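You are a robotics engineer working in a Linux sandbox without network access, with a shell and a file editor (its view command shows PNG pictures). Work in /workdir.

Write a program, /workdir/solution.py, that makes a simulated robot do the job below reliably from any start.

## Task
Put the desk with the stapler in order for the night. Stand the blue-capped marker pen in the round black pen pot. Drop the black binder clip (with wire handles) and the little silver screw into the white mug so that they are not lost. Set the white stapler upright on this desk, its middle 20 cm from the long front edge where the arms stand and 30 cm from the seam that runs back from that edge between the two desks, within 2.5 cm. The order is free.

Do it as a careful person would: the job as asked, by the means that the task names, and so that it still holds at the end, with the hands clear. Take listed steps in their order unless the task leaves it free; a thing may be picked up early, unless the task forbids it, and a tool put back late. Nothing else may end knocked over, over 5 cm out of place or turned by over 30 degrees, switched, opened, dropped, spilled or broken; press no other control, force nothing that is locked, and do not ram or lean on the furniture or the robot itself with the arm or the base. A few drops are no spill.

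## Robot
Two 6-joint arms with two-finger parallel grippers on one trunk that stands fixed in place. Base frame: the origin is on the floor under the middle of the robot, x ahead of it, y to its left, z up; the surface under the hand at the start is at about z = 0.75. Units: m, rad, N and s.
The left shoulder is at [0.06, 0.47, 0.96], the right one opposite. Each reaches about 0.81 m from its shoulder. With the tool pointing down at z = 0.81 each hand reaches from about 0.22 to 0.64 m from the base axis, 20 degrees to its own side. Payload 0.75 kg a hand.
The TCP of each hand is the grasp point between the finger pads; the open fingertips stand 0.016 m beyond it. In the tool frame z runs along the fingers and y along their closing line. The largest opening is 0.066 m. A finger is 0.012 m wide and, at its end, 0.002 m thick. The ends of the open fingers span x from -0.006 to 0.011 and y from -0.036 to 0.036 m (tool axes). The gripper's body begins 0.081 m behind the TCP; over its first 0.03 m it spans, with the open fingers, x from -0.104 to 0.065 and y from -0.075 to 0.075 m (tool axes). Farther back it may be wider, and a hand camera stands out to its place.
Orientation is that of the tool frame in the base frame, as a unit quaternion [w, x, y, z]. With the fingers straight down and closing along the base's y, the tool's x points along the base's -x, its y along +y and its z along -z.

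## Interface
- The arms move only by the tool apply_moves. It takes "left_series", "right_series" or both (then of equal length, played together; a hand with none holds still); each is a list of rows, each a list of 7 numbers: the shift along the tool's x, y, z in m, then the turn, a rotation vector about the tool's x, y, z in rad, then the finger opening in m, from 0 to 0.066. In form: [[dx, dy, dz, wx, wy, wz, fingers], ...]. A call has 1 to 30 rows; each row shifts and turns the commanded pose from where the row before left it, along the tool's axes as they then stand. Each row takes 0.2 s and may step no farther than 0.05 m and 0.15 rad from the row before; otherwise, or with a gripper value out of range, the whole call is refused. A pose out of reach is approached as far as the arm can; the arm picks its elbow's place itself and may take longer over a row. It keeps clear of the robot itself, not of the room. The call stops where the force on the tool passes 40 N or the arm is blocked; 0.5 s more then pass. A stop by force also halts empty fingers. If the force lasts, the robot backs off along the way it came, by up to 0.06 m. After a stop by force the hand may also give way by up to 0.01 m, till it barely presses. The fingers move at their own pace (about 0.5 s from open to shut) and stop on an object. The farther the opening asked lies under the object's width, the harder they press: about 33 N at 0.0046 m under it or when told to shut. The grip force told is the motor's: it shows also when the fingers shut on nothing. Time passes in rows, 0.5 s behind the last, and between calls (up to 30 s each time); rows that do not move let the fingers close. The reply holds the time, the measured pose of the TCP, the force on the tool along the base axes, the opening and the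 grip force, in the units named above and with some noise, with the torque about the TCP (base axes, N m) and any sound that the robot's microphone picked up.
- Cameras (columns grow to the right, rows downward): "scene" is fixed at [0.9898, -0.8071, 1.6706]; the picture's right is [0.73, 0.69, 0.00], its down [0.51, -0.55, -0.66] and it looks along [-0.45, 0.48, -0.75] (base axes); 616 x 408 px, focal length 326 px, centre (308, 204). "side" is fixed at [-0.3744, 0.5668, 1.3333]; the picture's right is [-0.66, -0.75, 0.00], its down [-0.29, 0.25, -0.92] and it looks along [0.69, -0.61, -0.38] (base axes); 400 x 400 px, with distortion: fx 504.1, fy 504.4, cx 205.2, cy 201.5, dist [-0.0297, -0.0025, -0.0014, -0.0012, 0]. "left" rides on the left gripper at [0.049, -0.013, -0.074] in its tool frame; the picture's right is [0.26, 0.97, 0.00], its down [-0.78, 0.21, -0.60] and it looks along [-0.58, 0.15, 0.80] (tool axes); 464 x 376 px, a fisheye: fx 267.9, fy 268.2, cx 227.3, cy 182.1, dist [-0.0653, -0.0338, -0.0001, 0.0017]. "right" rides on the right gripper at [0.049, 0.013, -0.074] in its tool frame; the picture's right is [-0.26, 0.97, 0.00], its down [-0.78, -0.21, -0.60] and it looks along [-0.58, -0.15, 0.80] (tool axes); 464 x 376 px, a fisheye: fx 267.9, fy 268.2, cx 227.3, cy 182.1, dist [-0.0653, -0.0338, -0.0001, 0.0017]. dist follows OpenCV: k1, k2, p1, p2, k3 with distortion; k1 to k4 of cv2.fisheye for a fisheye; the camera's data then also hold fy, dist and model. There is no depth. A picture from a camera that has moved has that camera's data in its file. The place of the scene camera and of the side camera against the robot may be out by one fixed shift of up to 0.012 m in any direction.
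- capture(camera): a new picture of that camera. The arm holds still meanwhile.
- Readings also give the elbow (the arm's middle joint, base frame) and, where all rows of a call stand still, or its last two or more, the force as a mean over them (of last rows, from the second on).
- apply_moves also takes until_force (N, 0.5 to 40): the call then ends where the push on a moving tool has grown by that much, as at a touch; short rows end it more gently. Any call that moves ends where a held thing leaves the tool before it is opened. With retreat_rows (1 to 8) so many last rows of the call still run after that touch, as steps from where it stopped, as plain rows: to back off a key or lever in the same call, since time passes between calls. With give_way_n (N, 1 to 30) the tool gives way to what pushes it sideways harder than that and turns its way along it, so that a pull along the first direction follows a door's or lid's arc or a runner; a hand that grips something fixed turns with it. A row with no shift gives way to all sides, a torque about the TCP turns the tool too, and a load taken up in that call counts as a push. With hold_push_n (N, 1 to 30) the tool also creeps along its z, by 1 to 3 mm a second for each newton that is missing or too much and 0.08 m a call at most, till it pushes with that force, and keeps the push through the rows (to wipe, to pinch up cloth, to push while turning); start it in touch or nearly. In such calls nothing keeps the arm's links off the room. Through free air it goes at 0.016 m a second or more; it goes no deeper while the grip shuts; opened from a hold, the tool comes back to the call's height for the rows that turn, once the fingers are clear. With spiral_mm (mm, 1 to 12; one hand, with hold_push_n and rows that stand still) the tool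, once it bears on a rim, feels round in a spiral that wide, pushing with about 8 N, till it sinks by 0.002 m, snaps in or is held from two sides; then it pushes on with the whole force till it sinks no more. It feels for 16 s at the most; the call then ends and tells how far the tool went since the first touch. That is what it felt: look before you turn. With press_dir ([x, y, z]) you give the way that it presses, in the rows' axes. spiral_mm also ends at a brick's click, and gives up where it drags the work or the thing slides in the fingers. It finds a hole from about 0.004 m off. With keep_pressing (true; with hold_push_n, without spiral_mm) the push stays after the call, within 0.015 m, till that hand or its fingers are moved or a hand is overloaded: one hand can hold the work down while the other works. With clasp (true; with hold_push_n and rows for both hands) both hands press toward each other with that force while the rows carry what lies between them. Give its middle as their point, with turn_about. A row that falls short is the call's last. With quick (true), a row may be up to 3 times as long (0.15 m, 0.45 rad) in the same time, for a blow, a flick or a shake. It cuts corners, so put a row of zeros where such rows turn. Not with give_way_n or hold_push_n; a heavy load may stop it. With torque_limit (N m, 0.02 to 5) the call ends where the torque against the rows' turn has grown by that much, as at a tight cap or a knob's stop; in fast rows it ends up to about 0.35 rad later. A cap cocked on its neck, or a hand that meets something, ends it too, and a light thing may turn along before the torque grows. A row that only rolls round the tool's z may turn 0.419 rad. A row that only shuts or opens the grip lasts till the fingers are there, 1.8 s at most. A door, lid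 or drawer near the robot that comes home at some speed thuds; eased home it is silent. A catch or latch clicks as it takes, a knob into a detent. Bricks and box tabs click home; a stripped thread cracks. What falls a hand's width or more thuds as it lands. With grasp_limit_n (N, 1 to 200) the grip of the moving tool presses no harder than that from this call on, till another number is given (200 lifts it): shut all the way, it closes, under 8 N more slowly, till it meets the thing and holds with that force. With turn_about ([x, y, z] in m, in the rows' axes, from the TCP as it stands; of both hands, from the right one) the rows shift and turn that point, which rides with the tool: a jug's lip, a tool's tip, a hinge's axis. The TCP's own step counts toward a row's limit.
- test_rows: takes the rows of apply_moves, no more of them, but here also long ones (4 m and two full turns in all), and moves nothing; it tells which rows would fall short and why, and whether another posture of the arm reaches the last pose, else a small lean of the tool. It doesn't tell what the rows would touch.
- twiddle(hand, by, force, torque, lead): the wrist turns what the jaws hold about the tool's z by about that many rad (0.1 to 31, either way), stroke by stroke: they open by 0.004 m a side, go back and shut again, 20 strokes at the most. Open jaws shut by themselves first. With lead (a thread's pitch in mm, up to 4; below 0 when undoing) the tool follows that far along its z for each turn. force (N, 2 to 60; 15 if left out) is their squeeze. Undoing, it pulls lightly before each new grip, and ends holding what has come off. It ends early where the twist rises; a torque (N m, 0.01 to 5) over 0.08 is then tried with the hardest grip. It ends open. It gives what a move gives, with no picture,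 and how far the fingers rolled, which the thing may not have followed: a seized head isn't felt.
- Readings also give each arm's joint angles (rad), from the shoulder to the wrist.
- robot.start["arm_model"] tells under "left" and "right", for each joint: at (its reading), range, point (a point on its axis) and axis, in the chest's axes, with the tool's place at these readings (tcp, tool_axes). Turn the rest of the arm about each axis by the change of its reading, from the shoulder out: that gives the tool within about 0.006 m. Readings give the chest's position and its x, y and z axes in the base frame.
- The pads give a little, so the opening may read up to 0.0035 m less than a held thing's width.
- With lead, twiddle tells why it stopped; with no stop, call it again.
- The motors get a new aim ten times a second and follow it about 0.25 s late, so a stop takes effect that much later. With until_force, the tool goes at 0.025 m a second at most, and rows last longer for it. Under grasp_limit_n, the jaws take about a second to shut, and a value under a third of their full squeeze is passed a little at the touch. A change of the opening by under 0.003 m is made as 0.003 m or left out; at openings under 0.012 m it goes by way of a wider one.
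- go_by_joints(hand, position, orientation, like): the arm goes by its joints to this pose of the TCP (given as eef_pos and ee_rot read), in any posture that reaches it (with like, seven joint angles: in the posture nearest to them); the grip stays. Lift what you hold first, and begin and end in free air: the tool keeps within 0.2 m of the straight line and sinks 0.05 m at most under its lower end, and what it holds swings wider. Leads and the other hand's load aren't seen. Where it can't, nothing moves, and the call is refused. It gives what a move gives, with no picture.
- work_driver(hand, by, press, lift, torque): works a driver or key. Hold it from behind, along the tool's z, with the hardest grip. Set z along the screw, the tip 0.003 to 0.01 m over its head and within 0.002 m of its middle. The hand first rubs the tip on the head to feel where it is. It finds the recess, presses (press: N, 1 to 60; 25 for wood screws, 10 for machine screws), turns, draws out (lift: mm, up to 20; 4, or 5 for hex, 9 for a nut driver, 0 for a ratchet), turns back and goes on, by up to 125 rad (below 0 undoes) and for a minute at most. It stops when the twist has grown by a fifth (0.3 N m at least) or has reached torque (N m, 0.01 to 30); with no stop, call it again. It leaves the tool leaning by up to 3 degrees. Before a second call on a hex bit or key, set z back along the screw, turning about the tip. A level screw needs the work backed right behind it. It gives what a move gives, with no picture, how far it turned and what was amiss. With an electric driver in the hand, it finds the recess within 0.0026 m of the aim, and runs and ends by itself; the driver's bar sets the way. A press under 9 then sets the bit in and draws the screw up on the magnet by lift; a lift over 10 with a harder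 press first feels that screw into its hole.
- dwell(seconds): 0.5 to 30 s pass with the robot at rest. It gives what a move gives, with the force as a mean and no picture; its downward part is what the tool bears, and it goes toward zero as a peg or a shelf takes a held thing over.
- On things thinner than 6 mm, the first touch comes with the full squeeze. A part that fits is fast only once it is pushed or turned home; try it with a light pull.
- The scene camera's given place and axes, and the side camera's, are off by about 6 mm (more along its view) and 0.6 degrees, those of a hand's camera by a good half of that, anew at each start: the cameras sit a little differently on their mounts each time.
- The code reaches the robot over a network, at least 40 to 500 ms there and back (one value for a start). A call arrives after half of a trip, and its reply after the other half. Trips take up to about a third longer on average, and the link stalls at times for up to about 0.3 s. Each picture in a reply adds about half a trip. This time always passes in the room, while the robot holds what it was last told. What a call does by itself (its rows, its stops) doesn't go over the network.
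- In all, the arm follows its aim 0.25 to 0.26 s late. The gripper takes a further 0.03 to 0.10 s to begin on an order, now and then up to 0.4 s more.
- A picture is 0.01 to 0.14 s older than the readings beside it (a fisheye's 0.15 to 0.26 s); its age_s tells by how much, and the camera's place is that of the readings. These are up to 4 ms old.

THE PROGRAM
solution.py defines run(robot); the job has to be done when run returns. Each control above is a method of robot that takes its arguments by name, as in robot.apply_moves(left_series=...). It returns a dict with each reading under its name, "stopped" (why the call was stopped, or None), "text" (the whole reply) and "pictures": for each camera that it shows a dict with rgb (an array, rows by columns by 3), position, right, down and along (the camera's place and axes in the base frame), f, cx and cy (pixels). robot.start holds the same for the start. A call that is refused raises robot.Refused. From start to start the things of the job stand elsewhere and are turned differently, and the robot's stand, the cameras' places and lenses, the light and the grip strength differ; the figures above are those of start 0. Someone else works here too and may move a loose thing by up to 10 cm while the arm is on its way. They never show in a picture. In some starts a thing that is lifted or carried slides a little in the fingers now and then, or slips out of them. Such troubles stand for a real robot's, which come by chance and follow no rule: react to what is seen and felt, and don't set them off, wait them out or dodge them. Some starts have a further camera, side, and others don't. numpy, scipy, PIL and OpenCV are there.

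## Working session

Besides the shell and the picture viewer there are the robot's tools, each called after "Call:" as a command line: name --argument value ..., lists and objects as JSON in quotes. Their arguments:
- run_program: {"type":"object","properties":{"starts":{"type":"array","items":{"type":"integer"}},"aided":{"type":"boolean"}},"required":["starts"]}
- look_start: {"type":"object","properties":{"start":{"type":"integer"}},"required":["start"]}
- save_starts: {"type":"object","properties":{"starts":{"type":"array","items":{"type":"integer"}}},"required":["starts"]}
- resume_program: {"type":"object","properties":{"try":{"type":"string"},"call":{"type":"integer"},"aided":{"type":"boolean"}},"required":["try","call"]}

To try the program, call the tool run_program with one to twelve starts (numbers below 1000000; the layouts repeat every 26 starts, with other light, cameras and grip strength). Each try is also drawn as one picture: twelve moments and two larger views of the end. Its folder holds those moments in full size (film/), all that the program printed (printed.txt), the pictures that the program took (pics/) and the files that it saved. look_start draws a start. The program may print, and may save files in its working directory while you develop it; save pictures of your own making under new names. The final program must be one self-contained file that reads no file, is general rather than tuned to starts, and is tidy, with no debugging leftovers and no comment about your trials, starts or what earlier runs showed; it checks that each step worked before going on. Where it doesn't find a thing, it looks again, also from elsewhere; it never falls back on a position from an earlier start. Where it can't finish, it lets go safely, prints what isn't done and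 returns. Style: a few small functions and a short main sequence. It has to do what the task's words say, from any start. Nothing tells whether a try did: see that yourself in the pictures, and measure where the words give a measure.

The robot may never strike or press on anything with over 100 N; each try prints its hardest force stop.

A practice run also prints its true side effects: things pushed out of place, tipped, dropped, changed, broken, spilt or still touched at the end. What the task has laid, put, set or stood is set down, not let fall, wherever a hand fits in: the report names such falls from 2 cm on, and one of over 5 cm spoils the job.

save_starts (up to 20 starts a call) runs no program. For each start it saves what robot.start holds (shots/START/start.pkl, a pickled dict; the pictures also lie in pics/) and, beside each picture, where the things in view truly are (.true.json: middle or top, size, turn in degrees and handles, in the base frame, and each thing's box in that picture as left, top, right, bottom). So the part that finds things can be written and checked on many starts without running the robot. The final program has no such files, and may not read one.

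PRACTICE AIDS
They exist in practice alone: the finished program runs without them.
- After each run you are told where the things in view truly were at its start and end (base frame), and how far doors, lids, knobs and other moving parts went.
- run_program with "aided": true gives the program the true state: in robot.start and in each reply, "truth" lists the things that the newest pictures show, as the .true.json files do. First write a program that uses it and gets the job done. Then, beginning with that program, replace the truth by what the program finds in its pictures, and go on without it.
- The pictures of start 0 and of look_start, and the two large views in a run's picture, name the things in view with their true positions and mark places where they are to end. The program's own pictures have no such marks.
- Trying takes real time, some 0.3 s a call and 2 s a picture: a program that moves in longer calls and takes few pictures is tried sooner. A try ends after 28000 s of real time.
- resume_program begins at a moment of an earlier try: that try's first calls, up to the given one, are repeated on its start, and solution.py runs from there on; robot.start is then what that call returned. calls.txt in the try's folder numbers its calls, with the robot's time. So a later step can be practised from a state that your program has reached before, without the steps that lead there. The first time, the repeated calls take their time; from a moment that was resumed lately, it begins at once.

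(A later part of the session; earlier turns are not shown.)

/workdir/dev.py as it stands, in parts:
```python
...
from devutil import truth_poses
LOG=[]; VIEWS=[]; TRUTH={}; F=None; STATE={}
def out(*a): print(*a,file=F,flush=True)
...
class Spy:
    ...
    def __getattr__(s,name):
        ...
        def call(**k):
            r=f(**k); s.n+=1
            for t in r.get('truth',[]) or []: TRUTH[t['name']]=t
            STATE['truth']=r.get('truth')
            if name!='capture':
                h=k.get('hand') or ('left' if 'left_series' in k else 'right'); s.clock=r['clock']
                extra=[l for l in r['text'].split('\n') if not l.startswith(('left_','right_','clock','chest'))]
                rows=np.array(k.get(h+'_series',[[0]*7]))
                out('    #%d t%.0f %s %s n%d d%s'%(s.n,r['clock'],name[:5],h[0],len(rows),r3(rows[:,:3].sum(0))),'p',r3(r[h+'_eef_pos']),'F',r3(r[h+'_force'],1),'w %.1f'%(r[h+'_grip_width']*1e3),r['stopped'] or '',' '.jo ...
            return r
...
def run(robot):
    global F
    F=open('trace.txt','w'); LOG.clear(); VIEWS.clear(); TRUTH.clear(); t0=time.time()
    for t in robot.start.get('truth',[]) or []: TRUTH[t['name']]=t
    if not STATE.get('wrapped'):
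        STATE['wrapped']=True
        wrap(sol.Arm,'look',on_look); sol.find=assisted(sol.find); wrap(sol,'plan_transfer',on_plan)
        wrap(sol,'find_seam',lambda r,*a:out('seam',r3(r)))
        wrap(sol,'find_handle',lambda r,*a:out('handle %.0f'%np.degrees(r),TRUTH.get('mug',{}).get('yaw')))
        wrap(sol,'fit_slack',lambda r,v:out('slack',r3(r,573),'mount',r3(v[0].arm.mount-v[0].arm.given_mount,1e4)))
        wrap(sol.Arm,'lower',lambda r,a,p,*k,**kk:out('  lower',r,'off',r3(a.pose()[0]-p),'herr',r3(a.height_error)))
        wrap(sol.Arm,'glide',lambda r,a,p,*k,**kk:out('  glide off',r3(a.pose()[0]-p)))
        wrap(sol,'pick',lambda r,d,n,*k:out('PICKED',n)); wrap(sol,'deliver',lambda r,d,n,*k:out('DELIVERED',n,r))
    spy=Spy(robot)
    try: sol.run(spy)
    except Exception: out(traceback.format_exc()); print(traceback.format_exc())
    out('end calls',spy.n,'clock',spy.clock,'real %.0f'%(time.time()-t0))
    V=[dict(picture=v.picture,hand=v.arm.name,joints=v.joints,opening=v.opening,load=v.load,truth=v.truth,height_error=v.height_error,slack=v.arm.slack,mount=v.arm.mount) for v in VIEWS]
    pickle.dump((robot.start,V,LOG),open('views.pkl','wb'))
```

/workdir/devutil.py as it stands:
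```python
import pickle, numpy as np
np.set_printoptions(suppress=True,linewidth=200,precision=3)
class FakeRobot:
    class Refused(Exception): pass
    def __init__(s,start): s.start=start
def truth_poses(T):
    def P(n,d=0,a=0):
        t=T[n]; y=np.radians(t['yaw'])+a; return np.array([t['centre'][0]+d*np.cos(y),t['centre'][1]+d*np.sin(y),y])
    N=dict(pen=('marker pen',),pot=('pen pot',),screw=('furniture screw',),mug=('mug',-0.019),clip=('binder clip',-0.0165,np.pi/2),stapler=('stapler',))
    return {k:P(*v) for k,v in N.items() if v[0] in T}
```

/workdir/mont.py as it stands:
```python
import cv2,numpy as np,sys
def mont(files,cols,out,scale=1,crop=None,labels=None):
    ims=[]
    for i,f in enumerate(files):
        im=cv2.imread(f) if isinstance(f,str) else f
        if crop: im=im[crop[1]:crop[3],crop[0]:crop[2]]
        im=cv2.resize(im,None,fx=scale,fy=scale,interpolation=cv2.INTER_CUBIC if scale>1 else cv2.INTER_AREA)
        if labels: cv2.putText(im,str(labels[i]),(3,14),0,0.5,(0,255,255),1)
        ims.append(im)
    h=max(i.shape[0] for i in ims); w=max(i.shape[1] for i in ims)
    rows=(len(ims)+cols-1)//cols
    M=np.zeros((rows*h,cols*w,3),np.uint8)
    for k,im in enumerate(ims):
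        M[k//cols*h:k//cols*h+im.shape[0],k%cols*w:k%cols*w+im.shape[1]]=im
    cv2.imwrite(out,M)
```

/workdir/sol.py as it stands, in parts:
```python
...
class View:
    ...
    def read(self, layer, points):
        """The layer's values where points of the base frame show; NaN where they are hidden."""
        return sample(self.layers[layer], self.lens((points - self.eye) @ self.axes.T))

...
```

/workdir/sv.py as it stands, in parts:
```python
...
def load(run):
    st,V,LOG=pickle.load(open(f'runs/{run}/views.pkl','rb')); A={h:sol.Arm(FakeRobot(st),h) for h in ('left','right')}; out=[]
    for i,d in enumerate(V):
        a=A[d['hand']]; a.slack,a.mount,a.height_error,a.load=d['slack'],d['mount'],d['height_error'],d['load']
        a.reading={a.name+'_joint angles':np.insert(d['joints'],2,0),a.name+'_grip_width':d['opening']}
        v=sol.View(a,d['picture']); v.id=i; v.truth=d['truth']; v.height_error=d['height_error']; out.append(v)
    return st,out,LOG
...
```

Call:
run_program --starts '[1,2,3]' --aided true

```text
start 1: the program ran to its end; ended at 239 s after 213 calls; force stops 0; side effects: none; picture: runs/007_start1/film.png
truly, at the start (base frame, m): marker pen middle [0.261, -0.16, 0.759], turned -126.0 degrees; pen pot middle [0.479, -0.148, 0.799], turned 90.0 degrees; furniture screw middle [0.404, 0.201, 0.756], turned -28.0 degrees; mug middle [0.576, 0.278, 0.797], turned -12.0 degrees; binder clip middle [0.462, 0.131, 0.758], turned -125.0 degrees; stapler middle [0.617, 0.092, 0.763], turned -81.0 degrees; front right desk top [0.44, -0.15, 0.75], turned -90.0 degrees; stapler arm middle [0.617, 0.091, 0.792], turned to 0.0 degrees (shut 0.0, open 7.0); staple magazine middle [0.616, 0.094, 0.771], turned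 to -0.0 degrees (shut 0.0, open 6.0)
truly, at the end (base frame, m): marker pen middle [0.291, -0.181, 0.758], turned -125.0 degrees; pen pot middle [0.479, -0.148, 0.799], turned 90.0 degrees; furniture screw middle [0.571, 0.261, 0.761], turned 61.0 degrees; mug middle [0.576, 0.278, 0.797], turned -12.0 degrees; binder clip middle [0.56, 0.28, 0.765], turned -112.0 degrees; stapler middle [0.366, 0.154, 0.763], turned -150.0 degrees; front right desk top [0.44, -0.15, 0.75], turned -90.0 degrees
truly, parts that move: stapler arm turns from 0 (shut) to 7 (open) degrees: 0 at the start, 0 to 0 on the way, 0 at the end; staple magazine turns from 0 (shut) to 6 (open) degrees: -0 at the start, -0 to -0 on the way, -0 at the end; ball head thumb screw turns from 0 (shut) to 180 (open) degrees: 0 at the start, 0 to 0 on the way, 0 at the end; phone stand cradle turns from 0 (shut) to 50 (open) degrees: 0 at the start, 0 to 0 on the way, 0 at the end; ball head camera plate turns from 0 (shut) to 120 (open) degrees: -0 at the start, -0 to -0 on the way, -0 at the end; clamp jaw slides from 0 (shut) to 32 (open) mm: -0 at the start, -0 to -0 on the way, -0 at the end
the pen is not in the fingers (opening 0.000 m)

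start 2: the program ran to its end; ended at 235 s after 221 calls; force stops 0; side effects: none; picture: runs/007_start2/film.png
truly, at the start (base frame, m): marker pen middle [0.288, -0.008, 0.759], turned 173.0 degrees; pen pot middle [0.471, -0.045, 0.799], turned -115.0 degrees; furniture screw middle [0.34, 0.217, 0.756], turned 18.0 degrees; mug middle [0.475, 0.374, 0.797], turned 43.0 degrees; binder clip middle [0.604, 0.079, 0.758], turned -160.0 degrees; stapler middle [0.667, 0.193, 0.763], turned -81.0 degrees; front right desk top [0.49, -0.15, 0.75], turned -90.0 degrees
truly, at the end (base frame, m): marker pen middle [0.289, -0.002, 0.758], turned 171.0 degrees; pen pot middle [0.471, -0.045, 0.799], turned -115.0 degrees; furniture screw middle [0.34, 0.217, 0.756], turned 18.0 degrees; mug middle [0.475, 0.374, 0.797], turned 43.0 degrees; binder clip middle [0.462, 0.365, 0.765], turned -149.0 degrees; stapler middle [0.416, 0.148, 0.763], turned -137.0 degrees; front right desk top [0.49, -0.15, 0.75], turned -90.0 degrees
truly, parts that move: stapler arm turns from 0 (shut) to 7 (open) degrees: 0 at the start, 0 to 0 on the way, 0 at the end; ball head thumb screw turns from 0 (shut) to 180 (open) degrees: 0 at the start, 0 to 0 on the way, 0 at the end; staple magazine turns from 0 (shut) to 6 (open) degrees: -0 at the start, -0 to -0 on the way, -0 at the end; ball head camera plate turns from 0 (shut) to 120 (open) degrees: -0 at the start, -0 to -0 on the way, -0 at the end; phone stand cradle turns from 0 (shut) to 50 (open) degrees: 0 at the start, 0 to 0 on the way, 0 at the end; clamp jaw slides from 0 (shut) to 32 (open) mm: -0 at the start, -0 to -0 on the way, -0 at the end
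the pen is not in the fingers (opening 0.000 m)
the screw is not in the fingers (opening 0.000 m)

start 3: the program ran to its end; ended at 295 s after 237 calls; force stops 0; side effects: marker was dropped, not set down; picture: runs/007_start3/film.png
truly, at the start (base frame, m): marker pen middle [0.362, 0.058, 0.759], turned 169.0 degrees; pen pot middle [0.447, -0.107, 0.799], turned 172.0 degrees; furniture screw middle [0.32, 0.268, 0.756], turned 13.0 degrees; mug middle [0.403, 0.406, 0.797], turned -76.0 degrees; binder clip middle [0.489, 0.039, 0.758], turned -130.0 degrees; stapler middle [0.621, 0.207, 0.763], turned -81.0 degrees; front right desk top [0.44, -0.1, 0.75], turned -90.0 degrees; stapler arm middle [0.621, 0.206, 0.792], turned to 0.0 degrees (shut 0.0, open 7.0); staple magazine middle [0.62, 0.209, 0.771], turned to -0.0 degrees (shut 0.0, open 6.0)
truly, at the end (base frame, m): marker pen middle [0.368, 0.06, 0.759], turned 171.0 degrees; pen pot middle [0.447, -0.107, 0.799], turned 172.0 degrees; mug middle [0.403, 0.406, 0.797], turned -76.0 degrees; binder clip middle [0.404, 0.431, 0.782], turned 22.0 degrees; stapler middle [0.365, 0.202, 0.763], turned -149.0 degrees; front right desk top [0.44, -0.1, 0.75], turned -90.0 degrees; stapler arm middle [0.364, 0.202, 0.792], turned to 0.0 degrees (shut 0.0, open 7.0)
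truly, parts that move: stapler arm turns from 0 (shut) to 7 (open) degrees: 0 at the start, 0 to 0 on the way, 0 at the end; staple magazine turns from 0 (shut) to 6 (open) degrees: -0 at the start, -0 to -0 on the way, -0 at the end; phone stand cradle turns from 0 (shut) to 50 (open) degrees: 0 at the start, 0 to 0 on the way, 0 at the end; ball head camera plate turns from 0 (shut) to 120 (open) degrees: -0 at the start, -0 to -0 on the way, -0 at the end; ball head thumb screw turns from 0 (shut) to 180 (open) degrees: 0 at the start, 0 to 0 on the way, 0 at the end; clamp jaw slides from 0 (shut) to 32 (open) mm: -0 at the start, -0 to -0 on the way, -0 at the end
a move was refused: it found no way there; nothing moved
```

```bash
cd /workdir && for s in 1 2 3; do echo == $s; grep -v '^    #' runs/007_start$s/trace.txt | cut -c1-150 | grep -v 'look' | head -90; done
```

```text
== 1
slack (-14,-13,10) mount (-6,52,22)
slack (-22,-7,-34) mount (-3,-3,49)
seam (456)
seam (761)
  find pot [0] 10 size (178, 353) -> (477,-146) 0 deg score 0.66 err (-2,2) -90
  find mug [0] 10 size (178, 353) -> (557,287) 0 deg score 0.88 err (-0,5) 12
handle -11 -12.0
  find stapler [0] 10 size (89, 177) -> (616,96) -81 deg score 0.81 err (-1,4) 0
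  find pen [0] 10 size (89, 177) -> (262,-159) -126 deg score 0.81 err (1,1) -0
  find clip [0] 10 size (89, 177) -> (451,143) -35 deg score 0.89 err (2,3) 0
  find screw [0] 10 size (178, 353) -> (402,205) 0 deg score 0.84 err (-2,4) 28
seam (453)
seam (765)
PLAN pen right cost 3.86 point (-46,0,9) tilt -32 roll 10 (289,-117,773)
  find pen [12] 1 size (9, 9) -> (261,-161) -126 deg score 0.69 err (0,-1) -0
  glide off (-0,-1,-0)
  find pen [13] 1 size (9, 9) -> (259,-165) -127 deg score 0.61 err (-2,-5) -1
  lower True off (-1,-1,25) herr (0)
  find pen [14] 1 size (9, 9) -> (268,-153) -127 deg score 0.17 err (7,7) -1
  ASSIST pen 0.16 (7,6)
  glide off (-1,-2,-3)
  find pen [15] 1 size (9, 9) -> (268,-152) -127 deg score 0.23 err (7,8) -1
  ASSIST pen 0.23 (7,8)
  lower True off (-2,-2,20) herr (12)
  find pen [16] 1 size (9, 9) -> (268,-153) -126 deg score 0.20 err (7,7) -0
  ASSIST pen 0.20 (7,7)
  glide off (-0,-2,-2)
RETRY in pick the pen is not in the fingers (opening 0.000 m)
PLAN clip left cost 0.17 point (-2,0,7) tilt 0 roll 0 (453,142,767)
  find clip [17] 1 size (9, 9) -> (451,141) -35 deg score 0.87 err (2,1) 0
  glide off (0,-0,-1)
  find clip [18] 1 size (9, 9) -> (450,143) -35 deg score 0.86 err (1,3) -0
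  lower True off (-0,1,1) herr (0)
  find clip [19] 1 size (9, 9) -> (451,144) -38 deg score 0.83 err (2,4) -3
  glide off (-1,-0,-1)
  glide off (-1,-0,-0)
PICKED clip
  find mug [20] 1 size (17, 17) -> (555,288) 0 deg score 0.62 err (-2,6) 12
  glide off (-0,0,1)
  glide off (-0,1,0)
  lower False off (0,-0,-3) herr (1)
  glide off (1,1,1)
DELIVERED clip None
PLAN screw left cost 0.07 point (0,0,6) tilt 0 roll 0 (406,202,767)
  find screw [25] 1 size (17, 17) -> (404,204) 0 deg score 0.63 err (0,3) 28
  glide off (1,-1,0)
  find screw [26] 1 size (17, 17) -> (405,205) 0 deg score 0.64 err (1,4) 28
  lower True off (-0,-0,-0) herr (1)
  find screw [27] 1 size (17, 17) -> (407,205) 0 deg score 0.52 err (3,4) 28
  glide off (-1,-0,-1)
  glide off (-1,-0,-0)
PICKED screw
  find mug [28] 1 size (17, 17) -> (556,285) 0 deg score 0.85 err (-1,3) 12
  glide off (-2,2,-2)
  glide off (-1,2,-1)
  lower False off (-1,0,-1) herr (0)
  glide off (1,-0,2)
DELIVERED screw None
PLAN stapler left cost 2.02 point (-10,0,17) tilt -32 roll 8 (613,105,776)
  find stapler [33] 1 size (9, 9) -> (614,98) -85 deg score 0.41 err (-3,6) -4
  glide off (-0,-1,-1)
  find stapler [34] 1 size (9, 9) -> (589,91) -56 deg score 0.28 err (-28,-1) 25
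  ASSIST stapler 0.11 (-6,2)
  lower True off (1,0,-0) herr (0)
  find stapler [35] 1 size (9, 9) -> (586,103) -122 deg score 0.32 err (-31,11) -41
  ASSIST stapler 0.08 (6,5)
  glide off (-1,-1,1)
  glide off (-4,2,-7)
PICKED stapler
  glide off (0,3,-3)
  glide off (-0,-1,-0)
  lower True off (-0,-0,6) herr (0)
  glide off (1,-0,1)
DELIVERED stapler None
end calls 213 clock 239.0 real 301
== 2
slack (16,24,-42) mount (21,13,-11)
slack (32,14,42) mount (-21,-15,20)
seam (448)
seam (812)
  find pot [0] 10 size (195, 350) -> (469,-39) 0 deg score 0.56 err (-2,6) 115
  find mug [0] 10 size (195, 350) -> (462,360) 0 deg score 0.93 err (1,-1) -43
handle 43 43.0
  find stapler [0] 10 size (98, 175) -> (664,191) -80 deg score 0.88 err (-3,-2) 1
  find pen [0] 10 size (98, 175) -> (284,-8) -187 deg score 0.82 err (-4,-0) -0
  find clip [0] 10 size (98, 175) -> (597,89) -71 deg score 0.85 err (-2,-5) -1
  find screw [0] 10 size (195, 350) -> (285,-237) 0 deg score 0.83 err (-55,-454) -18
  ASSIST screw 0.84 (-3,-7)
seam (448)
seam (815)
PLAN pen right cost 3.27 point (-46,0,9) tilt -8 roll 0 (326,-14,768)
  find pen [12] 1 size (9, 9) -> (286,-5) -188 deg score 0.83 err (-2,3) -1
  glide off (1,-0,-2)
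  find pen [13] 1 size (9, 9) -> (288,-5) -190 deg score 0.79 err (0,3) -3
  lower True off (-0,-2,19) herr (0)
  find pen [14] 1 size (9, 9) -> (297,-32) -211 deg score 0.32 err (9,-24) -24
  ASSIST pen 0.27 (8,-1)
  glide off (0,2,4)
  find pen [15] 1 size (9, 9) -> (300,-7) 172 deg score 0.52 err (12,1) -1
  lower True off (-1,-1,33) herr (12)
  find pen [16] 1 size (9, 9) -> (301,-10) 171 deg score 0.54 err (13,-2) -2
  glide off (0,1,-1)
RETRY in pick the pen is not in the fingers (opening 0.000 m)
PLAN clip left cost 1.24 point (-2,0,7) tilt 24 roll 0 (593,100,766)
  find clip [17] 1 size (9, 9) -> (599,84) -69 deg score 0.86 err (0,-11) 1
  glide off (2,-1,-0)
  find clip [18] 1 size (9, 9) -> (599,84) -66 deg score 0.87 err (1,-10) 4
  lower True off (1,-1,11) herr (0)
  find clip [19] 1 size (9, 9) -> (598,86) -71 deg score 0.83 err (0,-8) -1
  glide off (0,1,-1)
  glide off (1,2,3)
PICKED clip
  find mug [20] 1 size (17, 17) -> (469,357) 0 deg score 0.38 err (8,-4) -43
  ASSIST mug 0.00 (-0,0)
  glide off (-0,1,0)
  glide off (1,-0,-0)
  lower False off (0,0,-0) herr (11)
  glide off (-0,0,1)
DELIVERED clip None
PLAN screw left cost 0.08 point (0,0,6) tilt 0 roll 0 (337,215,767)
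  find screw [25] 1 size (17, 17) -> (337,203) 0 deg score 0.78 err (-3,-14) -18
  glide off (0,0,-1)
  find screw [26] 1 size (17, 17) -> (338,201) 0 deg score 0.63 err (-2,-16) -18
  lower True off (-1,0,-11) herr (11)
  find screw [27] 1 size (17, 17) -> (341,206) 0 deg score 0.57 err (1,-11) -18
  glide off (-1,2,-2)
  find screw [28] 1 size (17, 17) -> (341,208) 0 deg score 0.61 err (1,-9) -18
  lower True off (-0,2,23) herr (-0)
  find screw [29] 1 size (17, 17) -> (341,202) 0 deg score 0.64 err (1,-15) -18
  glide off (-1,0,1)
  find screw [30] 1 size (17, 17) -> (340,199) 0 deg score 0.68 err (-0,-18) -18
  lower True off (-3,3,25) herr (12)
  find screw [31] 1 size (17, 17) -> (338,202) 0 deg score 0.65 err (-2,-15) -18
  glide off (-1,-1,-0)
RETRY in pick the screw is not in the fingers (opening 0.000 m)
PLAN stapler left cost 1.60 point (-10,0,17) tilt 32 roll -0 (659,209,771)
  find stapler [32] 1 size (9, 9) -> (671,175) -76 deg score 0.31 err (4,-18) 5
PLAN stapler left cost 1.57 point (-10,0,17) tilt 32 roll -0 (666,192,771)
  find stapler [33] 1 size (9, 9) -> (668,188) -78 deg score 0.70 err (1,-5) 3
  glide off (0,-1,-1)
  find stapler [34] 1 size (9, 9) -> (678,188) -73 deg score 0.16 err (11,-5) 8
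  ASSIST stapler 0.14 (8,-5)
  lower True off (-0,0,15) herr (12)
  find stapler [35] 1 size (9, 9) -> (669,184) -79 deg score 0.07 err (2,-9) 2
  ASSIST stapler 0.02 (1,-6)
  glide off (-1,-1,-1)
  glide off (0,-0,1)
PICKED stapler
  glide off (-2,1,-2)
  glide off (-1,0,-0)
  lower True off (0,-1,-5) herr (12)
  glide off (-0,-1,0)
DELIVERED stapler None
end calls 221 clock 235.3 real 304
== 3
slack (-10,-0,-4) mount (26,13,-46)
slack (-0,-28,47) mount (-28,-23,67)
seam (501)
seam (759)
  find pot [0] 10 size (177, 368) -> (451,-110) 0 deg score 0.68 err (4,-3) -172
  find mug [0] 10 size (177, 368) -> (398,425) 0 deg score 0.94 err (-1,0) 76
handle -74 -76.0
  find stapler [0] 10 size (89, 184) -> (619,209) -80 deg score 0.91 err (-2,2) 1
  find pen [0] 10 size (89, 184) -> (362,57) 169 deg score 0.84 err (0,-1) 0
  find clip [0] 10 size (89, 184) -> (479,49) -42 deg score 0.86 err (2,-0) -2
  find screw [0] 10 size (177, 368) -> (319,267) 0 deg score 0.86 err (-1,-1) -13
seam (502)
seam (764)
PLAN pen left cost 2.35 point (46,0,9) tilt -24 roll 0 (318,66,770)
  find pen [12] 1 size (9, 9) -> (360,59) 168 deg score 0.84 err (-2,1) -1
  glide off (-1,1,-3)
  find pen [13] 1 size (9, 9) -> (361,59) 169 deg score 0.82 err (-1,1) 0
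  lower True off (-1,-1,-0) herr (0)
  find pen [14] 1 size (9, 9) -> (362,60) 169 deg score 0.71 err (0,2) 0
  glide off (-2,-2,-1)
  glide off (-1,1,-1)
PICKED pen
RETRY in deliver a move was refused: it found no way there; nothing moved
PLAN clip left cost 0.35 point (-2,0,7) tilt -16 roll 0 (479,50,769)
  find clip [15] 1 size (9, 9) -> (477,50) -42 deg score 0.87 err (1,1) -2
  glide off (0,0,-2)
  find clip [16] 1 size (9, 9) -> (476,51) -46 deg score 0.77 err (-0,2) -6
  lower True off (1,-1,22) herr (-0)
  find clip [17] 1 size (9, 9) -> (470,57) -43 deg score 0.67 err (-6,8) -3
  glide off (-1,0,0)
  find clip [18] 1 size (9, 9) -> (470,57) -35 deg score 0.73 err (-7,7) 5
  lower True off (-2,-0,28) herr (12)
  find clip [19] 1 size (9, 9) -> (469,56) -42 deg score 0.80 err (-8,7) -2
  glide off (1,0,1)
  glide off (1,2,0)
PICKED clip
  find mug [20] 1 size (17, 17) -> (395,423) 0 deg score 0.58 err (-3,-2) 76
  glide off (-0,2,-1)
  glide off (-1,0,-1)
  lower False off (-1,-0,-1) herr (12)
  glide off (0,0,0)
DELIVERED clip None
PLAN screw left cost 0.07 point (0,0,6) tilt 0 roll 0 (323,264,767)
  find screw [25] 1 size (17, 17) -> (313,267) 0 deg score 0.74 err (-7,-1) -13
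  glide off (-1,-0,0)
  find screw [26] 1 size (17, 17) -> (310,269) 0 deg score 0.71 err (-10,1) -13
  lower True off (-1,0,-12) herr (12)
  find screw [27] 1 size (17, 17) -> (322,274) 0 deg score 0.47 err (2,6) -13
  glide off (-0,1,-0)
  find screw [28] 1 size (17, 17) -> (316,268) 0 deg score 0.65 err (-4,0) -13
  lower True off (0,-1,0) herr (0)
  find screw [29] 1 size (17, 17) -> (315,270) 0 deg score 0.52 err (-5,2) -13
  glide off (1,-2,-1)
  glide off (-1,0,-0)
PICKED screw
  find mug [30] 1 size (17, 17) -> (396,424) 0 deg score 0.88 err (-2,-1) 76
  glide off (-1,-1,1)
  glide off (0,0,-1)
  lower False off (0,-0,-2) herr (0)
  glide off (0,-1,2)
DELIVERED screw None
PLAN stapler left cost 0.74 point (-10,0,17) tilt 24 roll 0 (616,227,772)
  find stapler [35] 1 size (9, 9) -> (622,209) -80 deg score 0.88 err (1,2) 1
  glide off (-1,-2,-2)
  find stapler [36] 1 size (9, 9) -> (623,208) -80 deg score 0.62 err (2,1) 1
  lower True off (2,0,2) herr (0)
  find stapler [37] 1 size (9, 9) -> (635,188) -50 deg score 0.17 err (14,-19) 31
  ASSIST stapler 0.07 (2,-5)
  glide off (-2,-0,-1)
  glide off (-5,-0,-8)
PICKED stapler
  glide off (-1,0,-2)
  glide off (-1,-1,-1)
  lower True off (1,-0,-1) herr (3)
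  glide off (1,-0,-0)
DELIVERED stapler None
end calls 236 clock 295.1 real 335
```

```bash
cd /workdir && sed -n '/PLAN pen/,/PLAN clip/p' runs/007_start1/trace.txt | cut -c1-170; sed -n '/PLAN pen/,/PLAN clip/p' runs/007_start3/trace.txt | cut -c1-170
```

```text
PLAN pen right cost 3.86 point (-46,0,9) tilt -32 roll 10 (289,-117,773)
    #28 t63 go_by l n1 d(0,0,0) p (280,470,1124) F (2,-1,-8) w 66.0  
    #29 t65 apply r n3 d(0,0,0) p (280,-470,1130) F (11,0,8) w 45.0  
    #30 t68 go_by r n1 d(0,0,0) p (306,-75,843) F (-14,-24,2) w 45.0  
  look 12 right
  find pen [12] 1 size (9, 9) -> (261,-161) -126 deg score 0.69 err (0,-1) -0
    #32 t70 apply r n5 d(-13,7,64) p (284,-120,783) F (12,22,-8) w 45.0  
    #33 t70 apply r n2 d(-6,6,-14) p (288,-120,798) F (12,22,-8) w 45.0  
  glide off (-0,-1,-0)
  look 13 right
  find pen [13] 1 size (9, 9) -> (259,-165) -127 deg score 0.61 err (-2,-5) -1
    #35 t72 apply r n1 d(-2,0,5) p (287,-124,795) F (12,22,-7) w 45.0  
    #36 t72 apply r n1 d(1,-1,3) p (287,-125,794) F (12,20,-6) w 45.0  
    #37 t73 apply r n1 d(2,-1,2) p (287,-125,794) F (-1,-1,-2) w 45.0  
    #38 t74 apply r n1 d(2,-2,2) p (287,-122,796) F (-9,-15,2) w 45.0  
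    #39 t75 apply r n1 d(0,0,3) p (287,-122,796) F (0,-0,2) w 45.0  
    #40 t76 apply r n1 d(-0,0,4) p (287,-124,796) F (-12,-19,4) w 45.0  
    #41 t76 apply r n1 d(-3,1,-5) p (286,-125,797) F (-5,-8,1) w 45.0  
  lower True off (-1,-1,25) herr (0)
  look 14 right
  find pen [14] 1 size (9, 9) -> (268,-153) -127 deg score 0.17 err (7,7) -1
  ASSIST pen 0.16 (7,6)
    #43 t77 apply r n1 d(-2,0,-15) p (288,-122,806) F (-7,-13,-2) w 45.0  
    #44 t78 apply r n1 d(-1,-1,-6) p (287,-120,807) F (-3,-5,-4) w 45.0  
  glide off (-1,-2,-3)
  look 15 right
  find pen [15] 1 size (9, 9) -> (268,-152) -127 deg score 0.23 err (7,8) -1
  ASSIST pen 0.23 (7,8)
    #46 t79 apply r n1 d(3,-1,1) p (288,-118,806) F (0,-0,-5) w 45.0  
    #47 t80 apply r n1 d(1,-1,3) p (289,-117,804) F (5,7,-2) w 45.0  
    #48 t81 apply r n1 d(-0,-0,4) p (289,-116,804) F (8,12,-2) w 45.0  
    #49 t82 apply r n1 d(-1,-0,4) p (288,-117,804) F (4,5,-1) w 45.0  
    #50 t82 apply r n1 d(0,0,4) p (288,-116,804) F (4,6,1) w 45.0  
    #51 t83 apply r n1 d(0,1,4) p (287,-118,803) F (2,5,3) w 45.0  
    #52 t84 apply r n1 d(-3,1,-5) p (286,-120,804) F (5,8,-0) w 45.0  
  lower True off (-2,-2,20) herr (12)
  look 16 right
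  find pen [16] 1 size (9, 9) -> (268,-153) -126 deg score 0.20 err (7,7) -0
  ASSIST pen 0.20 (7,7)
    #54 t85 apply r n2 d(12,-3,14) p (288,-120,792) F (-4,-7,5) w 45.0  
    #55 t86 apply r n1 d(4,-2,5) p (288,-120,784) F (-11,-18,5) w 45.0  
  glide off (-0,-2,-2)
    #56 t88 apply r n3 d(0,0,0) p (288,-120,785) F (-4,-7,8) w 0.0  
RETRY in pick the pen is not in the fingers (opening 0.000 m)
    #57 t89 apply l n3 d(0,0,0) p (279,470,1125) F (2,0,-8) w 66.0  
    #58 t91 apply l n6 d(-5,0,-80) p (274,472,1209) F (-8,0,-13) w 66.0  
    #59 t92 apply r n3 d(0,0,0) p (288,-120,783) F (-11,-18,4) w 66.0  
    #60 t94 apply r n6 d(-42,14,-66) p (285,-124,844) F (-2,-3,-9) w 66.0  
PLAN clip left cost 0.17 point (-2,0,7) tilt 0 roll 0 (453,142,767)
PLAN pen left cost 2.35 point (46,0,9) tilt -24 roll 0 (318,66,770)
    #28 t68 apply l n3 d(0,0,0) p (358,481,902) F (14,-2,-2) w 45.1  
    #29 t71 go_by l n1 d(0,0,0) p (281,79,874) F (-5,15,1) w 45.1  
    #30 t72 go_by l n1 d(0,0,0) p (282,74,851) F (2,-2,6) w 45.1  
  look 12 left
  find pen [12] 1 size (9, 9) -> (360,59) 168 deg score 0.84 err (-2,1) -1
    #32 t74 apply l n5 d(-9,1,65) p (311,72,790) F (-7,12,5) w 45.1  
    #33 t75 apply l n1 d(-7,-2,-2) p (315,69,792) F (-6,12,3) w 45.1  
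  glide off (-1,1,-3)
  look 13 left
  find pen [13] 1 size (9, 9) -> (361,59) 169 deg score 0.82 err (-1,1) 0
    #35 t77 apply l n1 d(-1,-1,4) p (319,66,792) F (-7,14,3) w 45.1  
    #36 t78 apply l n1 d(3,2,2) p (319,64,791) F (-0,0,5) w 45.1  
    #37 t78 apply l n1 d(4,3,2) p (317,66,790) F (-1,-0,3) w 45.1  
    #38 t80 apply l n1 d(2,2,3) p (317,68,787) F (1,-3,4) w 45.1  
    #39 t80 apply l n1 d(2,-0,3) p (317,69,784) F (1,-3,5) w 45.1  
    #40 t82 apply l n1 d(1,-1,3) p (316,70,779) F (-2,2,5) w 45.1  
    #41 t82 apply l n1 d(-0,-2,3) p (318,68,776) F (2,-0,4) w 45.1  
    #42 t83 apply l n1 d(2,-1,2) p (316,69,772) F (-3,8,5) w 45.1  
    #43 t84 apply l n1 d(0,-1,3) p (315,69,768) F (-5,12,7) w 45.1  
    #44 t85 apply l n1 d(-1,-1,3) p (316,67,768) F (-7,12,10) w 45.6  
    #45 t86 apply l n1 d(1,1,3) p (316,67,768) F (-10,13,18) w 46.2  
    #46 t87 apply l n1 d(-2,-0,-5) p (316,67,768) F (-6,10,8) w 45.6  
  lower True off (-1,-1,-0) herr (0)
  look 14 left
  find pen [14] 1 size (9, 9) -> (362,60) 169 deg score 0.71 err (0,2) 0
  glide off (-2,-2,-1)
    #48 t89 apply l n3 d(0,0,0) p (317,67,768) F (-5,11,6) w 18.9  
    #49 t91 apply l n3 d(-17,1,-37) p (316,72,792) F (2,-5,-9) w 19.2  
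    #50 t92 apply l n2 d(-9,-3,-15) p (317,70,808) F (0,-0,-9) w 19.2  
  glide off (-1,1,-1)
PICKED pen
    #51 t94 go_by l n1 d(0,0,0) p (317,69,1015) F (-1,1,-9) w 19.2  
RETRY in deliver a move was refused: it found no way there; nothing moved
    #52 t96 apply l n3 d(0,0,0) p (316,69,1018) F (-2,2,-7) w 65.9  
    #53 t98 apply l n6 d(-29,2,-75) p (316,70,1102) F (-3,8,-10) w 65.9  
    #54 t99 apply r n3 d(0,0,0) p (279,-470,1130) F (10,-0,9) w 65.9  
    #55 t101 apply r n6 d(-6,-0,-80) p (273,-471,1210) F (-8,1,-14) w 65.9  
PLAN clip left cost 0.35 point (-2,0,7) tilt -16 roll 0 (479,50,769)
```

```bash
cd /workdir && python3 sv.py 007_start1 12 13 14 15 16 33 34 35
```

```text
(no output)
```

View /workdir/v/a.png

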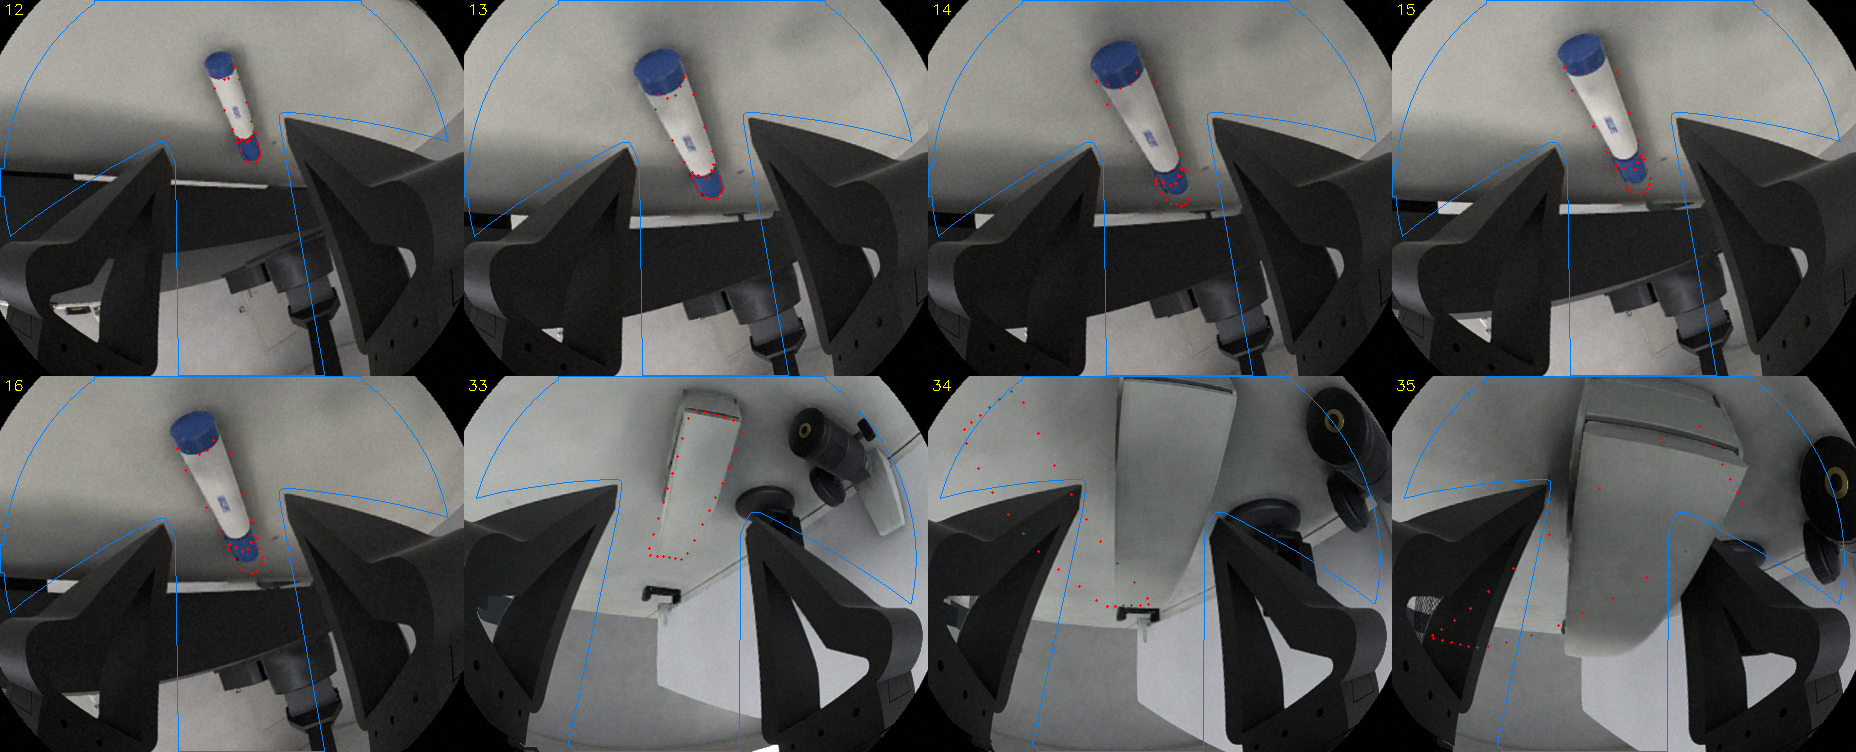

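```bash
cd /workdir && ls runs/007_start1; head -c 1500 runs/007_start1/calls.txt; python3 - <<'E'
import pickle,numpy as np
st,V,L=pickle.load(open('runs/007_start1/views.pkl','rb'))
print(st['arm_model']['right']); print(st['text'][:1500])
E
```

```text
calls.txt
film
film.png
pics
printed.txt
solution.py
trace.txt
views.pkl
1 1.9 s go_by_joints
2 3.3 s go_by_joints
3 3.4 s capture
4 5.2 s go_by_joints
5 5.3 s capture
6 6.6 s go_by_joints
7 6.8 s capture
8 8.7 s go_by_joints
9 8.8 s capture
10 10.8 s go_by_joints
11 10.9 s capture
12 13.3 s go_by_joints
13 15.3 s go_by_joints
14 15.4 s capture
15 17.2 s go_by_joints
16 17.3 s capture
17 18.6 s go_by_joints
18 18.7 s capture
19 20.6 s go_by_joints
20 20.8 s capture
21 22.8 s go_by_joints
22 22.9 s capture
23 55.0 s go_by_joints
24 57.5 s go_by_joints
25 57.6 s capture
26 61.0 s go_by_joints
27 61.1 s capture
28 63.3 s go_by_joints
29 64.7 s apply_moves
30 67.7 s go_by_joints
31 67.8 s capture
32 69.5 s apply_moves
33 70.5 s apply_moves
34 70.6 s capture
35 71.5 s apply_moves
36 72.3 s apply_moves
37 73.2 s apply_moves
38 74.0 s apply_moves
39 74.8 s apply_moves
40 75.6 s apply_moves
41 76.4 s apply_moves
42 76.5 s capture
43 77.4 s apply_moves
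44 78.2 s apply_moves
45 78.3 s capture
46 79.3 s apply_moves
47 80.1 s apply_moves
48 80.9 s apply_moves
49 81.7 s apply_moves
50 82.5 s apply_moves
51 83.3 s apply_moves
52 84.1 s apply_moves
53 84.2 s capture
54 85.4 s apply_moves
55 86.2 s apply_moves
56 87.6 s apply_moves
57 88.8 s apply_moves
58 90.6 s apply_moves
59 92.2 s apply_moves
60 94.0 s apply_moves
61 97.3 s go_by_joints
62 98.7 s apply_moves
63 100.8 s go_by_joints
64 100.9 s capture
65 102.4 s apply_moves
66 103.2 s apply_moves
67 103.3 s capture
68 104.3 s apply_moves
69 105.1 s apply_moves
70 105.9 s apply_moves
71 106.7 s apply_moves
72 1{'at': [0.95365, 0.53826, 0.0, 0.88174, 0.00035, 1.738, 0.95155], 'range': [[-3.05433, 3.05433], [-1.81514, 1.22173], [0.0, 0.0], [0.03491, 3.10669], [-3.05433, 3.05433], [-1.8326, 2.19911], [-3.05433, 3.05433]], 'point': [[0.06, -0.47, -0.0481], [0.06, -0.47, 0.0], [0.06, -0.47, 0.0], [0.1786, -0.3029, 0.2271], [0.293, -0.1416, 0.2571], [0.3502, -0.061, 0.2721], [0.3492, -0.0624, 0.1674]], 'axis': [[0.0, 0.0, 1.0], [-0.8155, 0.5787, 0.0], [0.0, 0.0, 0.0], [-0.8155, 0.5787, 0.0], [0.5721, 0.8063, 0.1502], [-0.8156, 0.5787, 0.0003], [-0.0097, -0.0132, -0.9999]], 'slides': [False, False, False, False, False, False, False], 'tcp': [0.3484, -0.0636, 0.0724], 'tool_axes': [[-1.0, -0.0013, 0.0089], [-0.0015, 0.9999, -0.0132], [-0.0089, -0.0132, -0.9999]]}
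clock: 0.0
left_eef_pos: [0.3439, 0.2388, 1.0795]
left_ee_rot: [-0.004, 0.001, 1.0, 0.003]
left_force: [1.0, 0.7, -0.5]
left_moment: [0.02, 0.01, 0.0]
left_grip_width: 0.066
left_gripper_force: 0.1
left_joint angles: [0.684, 0.033, 0.0, 1.468, 0.0, 1.655, 0.682]
left_elbow: [0.114, 0.426, 1.258]
right_eef_pos: [0.3483, -0.0636, 1.0325]
right_ee_rot: [-0.004, -0.001, 1.0, -0.007]
right_force: [-0.5, 0.9, -0.1]
right_moment: [0.05, -0.01, 0.01]
right_grip_width: 0.066
right_gripper_force: 0.1
right_joint angles: [0.953, 0.538, 0.0, 0.881, 0.0, 1.738, 0.951]
right_elbow: [0.179, -0.3032, 1.187]
chest position: [0.0001, 0.0, 0.96]
chest axes: [[1.0, -0.0002, 0.0], [0.0002, 1.0, 0.0], [0.0, 0.0, 1.0]]
```

```bash
cd /workdir && python3 - <<'E'
s=open('dev.py').read()
s=s.replace("LOG=[]; VIEWS=[]","CALLS=[]; LOG=[]; VIEWS=[]")
s=s.replace("            if name!='capture':\n","            if name!='capture':\n                CALLS.append((s.n,name,k,{a:b for a,b in r.items() if a not in ('pictures','truth')}))\n")
s=s.replace("LOG.clear();","LOG.clear(); CALLS.clear();")
s=s.replace("    pickle.dump((robot.start,V,LOG)","    pickle.dump(CALLS,open('calls.pkl','wb'))\n    pickle.dump((robot.start,V,LOG)")
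open('dev.py','w').write(s)
E
```

```text
(no output)
```

Call:
run_program --starts '[1,4,5,6]' --aided true

```text
start 1: the program ran to its end; ended at 200 s after 164 calls; force stops 0; side effects: none; picture: runs/008_start1/film.png
truly, at the start (base frame, m): marker pen middle [0.261, -0.16, 0.759], turned -126.0 degrees; pen pot middle [0.479, -0.148, 0.799], turned 90.0 degrees; furniture screw middle [0.404, 0.201, 0.756], turned -28.0 degrees; mug middle [0.576, 0.278, 0.797], turned -12.0 degrees; binder clip middle [0.462, 0.131, 0.758], turned -125.0 degrees; stapler middle [0.617, 0.092, 0.763], turned -81.0 degrees; front right desk top [0.44, -0.15, 0.75], turned -90.0 degrees; stapler arm middle [0.617, 0.091, 0.792], turned to 0.0 degrees (shut 0.0, open 7.0); staple magazine middle [0.616, 0.094, 0.771], turned to -0.0 degrees (shut 0.0, open 6.0)
truly, at the end (base frame, m): marker pen middle [0.349, -0.201, 0.758], turned -111.0 degrees; pen pot middle [0.479, -0.148, 0.799], turned 90.0 degrees; furniture screw middle [0.573, 0.292, 0.761], turned -138.0 degrees; mug middle [0.576, 0.278, 0.797], turned -12.0 degrees; binder clip middle [0.561, 0.278, 0.765], turned -105.0 degrees; stapler middle [0.617, 0.092, 0.763], turned -81.0 degrees; front right desk top [0.44, -0.15, 0.75], turned -90.0 degrees
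truly, parts that move: stapler arm turns from 0 (shut) to 7 (open) degrees: 0 at the start, 0 to 0 on the way, 0 at the end; staple magazine turns from 0 (shut) to 6 (open) degrees: -0 at the start, -0 to -0 on the way, -0 at the end; ball head thumb screw turns from 0 (shut) to 180 (open) degrees: 0 at the start, 0 to 0 on the way, 0 at the end; phone stand cradle turns from 0 (shut) to 50 (open) degrees: 0 at the start, 0 to 0 on the way, 0 at the end; ball head camera plate turns from 0 (shut) to 120 (open) degrees: -0 at the start, -0 to -0 on the way, -0 at the end; clamp jaw slides from 0 (shut) to 32 (open) mm: -0 at the start, -0 to -0 on the way, -0 at the end
the pen has moved
the stapler has moved

start 4: the program ran to its end; ended at 261 s after 219 calls; force stops 1, the hardest at 42 N; side effects: none; picture: runs/008_start4/film.png
truly, at the start (base frame, m): marker pen middle [0.271, 0.101, 0.759], turned -8.0 degrees; pen pot middle [0.595, -0.024, 0.799], turned -159.0 degrees; furniture screw middle [0.251, 0.397, 0.756], turned -142.0 degrees; mug middle [0.498, 0.441, 0.797], turned -31.0 degrees; binder clip middle [0.458, 0.016, 0.758], turned 149.0 degrees; stapler middle [0.623, 0.17, 0.763], turned -81.0 degrees; front right desk top [0.44, -0.1, 0.75], turned -90.0 degrees; stapler arm middle [0.623, 0.169, 0.792], turned to 0.0 degrees (shut 0.0, open 7.0)
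truly, at the end (base frame, m): marker pen middle [0.605, -0.036, 0.822], turned 37.0 degrees; pen pot middle [0.595, -0.024, 0.799], turned -159.0 degrees; furniture screw middle [0.251, 0.397, 0.756], turned -142.0 degrees; mug middle [0.498, 0.441, 0.797], turned -29.0 degrees; binder clip middle [0.472, 0.447, 0.782], turned -169.0 degrees; stapler middle [0.363, 0.206, 0.763], turned -165.0 degrees; front right desk top [0.44, -0.1, 0.75], turned -90.0 degrees; stapler arm middle [0.362, 0.206, 0.792], turned to 0.0 degrees (shut 0.0, open 7.0)
truly, parts that move: stapler arm turns from 0 (shut) to 7 (open) degrees: 0 at the start, 0 to 0 on the way, 0 at the end; ball head thumb screw turns from 0 (shut) to 180 (open) degrees: 0 at the start, 0 to 0 on the way, 0 at the end; phone stand cradle turns from 0 (shut) to 50 (open) degrees: 0 at the start, 0 to 0 on the way, 0 at the end; ball head camera plate turns from 0 (shut) to 120 (open) degrees: -0 at the start, -0 to -0 on the way, -0 at the end; staple magazine turns from 0 (shut) to 6 (open) degrees: -0 at the start, -0 to -0 on the way, -0 at the end; clamp jaw slides from 0 (shut) to 32 (open) mm: -0 at the start, -0 to -0 on the way, -0 at the end
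the left arm was stopped: stopped in row 1 (left hand): the force on the tool passed its limit at 42 N (the readings are from after the stop); the commanded pose is now the measured one

start 5: the program ran to its end; ended at 222 s after 196 calls; force stops 0; side effects: none; picture: runs/008_start5/film.png
truly, at the start (base frame, m): marker pen middle [0.243, -0.104, 0.759], turned -44.0 degrees; pen pot middle [0.563, -0.176, 0.799], turned 20.0 degrees; furniture screw middle [0.377, 0.168, 0.756], turned -53.0 degrees; mug middle [0.567, 0.409, 0.797], turned 80.0 degrees; binder clip middle [0.405, 0.043, 0.758], turned -37.0 degrees; stapler middle [0.62, 0.098, 0.763], turned -81.0 degrees; front right desk top [0.44, -0.15, 0.75], turned -90.0 degrees; stapler arm middle [0.62, 0.097, 0.792], turned to 0.0 degrees (shut 0.0, open 7.0)
truly, at the end (base frame, m): marker pen middle [0.569, -0.179, 0.821], turned -10.0 degrees; pen pot middle [0.563, -0.176, 0.799], turned 20.0 degrees; furniture screw middle [0.377, 0.168, 0.756], turned -53.0 degrees; mug middle [0.567, 0.409, 0.797], turned 80.0 degrees; binder clip middle [0.569, 0.393, 0.765], turned 2.0 degrees; stapler middle [0.62, 0.098, 0.763], turned -81.0 degrees; front right desk top [0.44, -0.15, 0.75], turned -90.0 degrees
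truly, parts that move: stapler arm turns from 0 (shut) to 7 (open) degrees: 0 at the start, 0 to 0 on the way, 0 at the end; ball head thumb screw turns from 0 (shut) to 180 (open) degrees: 0 at the start, 0 to 0 on the way, 0 at the end; ball head camera plate turns from 0 (shut) to 120 (open) degrees: -0 at the start, -0 to -0 on the way, -0 at the end; phone stand cradle turns from 0 (shut) to 50 (open) degrees: 0 at the start, 0 to 0 on the way, 0 at the end; clamp jaw slides from 0 (shut) to 32 (open) mm: -0 at the start, -0 to -0 on the way, -0 at the end; staple magazine turns from 0 (shut) to 6 (open) degrees: -0 at the start, -0 to -0 on the way, -0 at the end
the screw has moved
the stapler has moved

start 6: the program ran to its end; ended at 332 s after 231 calls; force stops 0; side effects: none; picture: runs/008_start6/film.png
truly, at the start (base frame, m): marker pen middle [0.276, -0.1, 0.759], turned -10.0 degrees; pen pot middle [0.446, -0.231, 0.799], turned -78.0 degrees; furniture screw middle [0.196, 0.377, 0.756], turned -132.0 degrees; mug middle [0.442, 0.328, 0.797], turned 119.0 degrees; binder clip middle [0.395, 0.094, 0.758], turned 155.0 degrees; stapler middle [0.572, 0.135, 0.763], turned -81.0 degrees; front right desk top [0.39, -0.15, 0.75], turned -90.0 degrees; stapler arm middle [0.572, 0.134, 0.792], turned to 0.0 degrees (shut 0.0, open 7.0); phone stand cradle middle [0.658, 0.062, 0.787], turned to 0.0 degrees (shut 0.0, open 50.0); phone stand middle [0.654, 0.059, 0.76], turned -81.0 degrees; camera ball head middle [0.644, 0.161, 0.767], turned -90.0 degrees
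truly, at the end (base frame, m): marker pen middle [0.28, -0.073, 0.759], turned -9.0 degrees; pen pot middle [0.446, -0.231, 0.799], turned -78.0 degrees; furniture screw middle [0.447, 0.284, 0.764], turned 103.0 degrees; mug middle [0.442, 0.328, 0.797], turned 119.0 degrees; binder clip middle [0.451, 0.31, 0.765], turned -180.0 degrees; stapler middle [0.317, 0.151, 0.763], turned -165.0 degrees; front right desk top [0.39, -0.15, 0.75], turned -90.0 degrees
truly, parts that move: stapler arm turns from 0 (shut) to 7 (open) degrees: 0 at the start, 0 to 0 on the way, 0 at the end; phone stand cradle turns from 0 (shut) to 50 (open) degrees: 0 at the start, 0 to 0 on the way, 0 at the end; ball head thumb screw turns from 0 (shut) to 180 (open) degrees: 0 at the start, 0 to 0 on the way, 0 at the end; ball head camera plate turns from 0 (shut) to 120 (open) degrees: -0 at the start, -0 to -0 on the way, 0 at the end; clamp jaw slides from 0 (shut) to 32 (open) mm: -0 at the start, -0 to -0 on the way, -0 at the end; staple magazine turns from 0 (shut) to 6 (open) degrees: -0 at the start, -0 to -0 on the way, -0 at the end
the pen is not in the fingers (opening 0.000 m)
```

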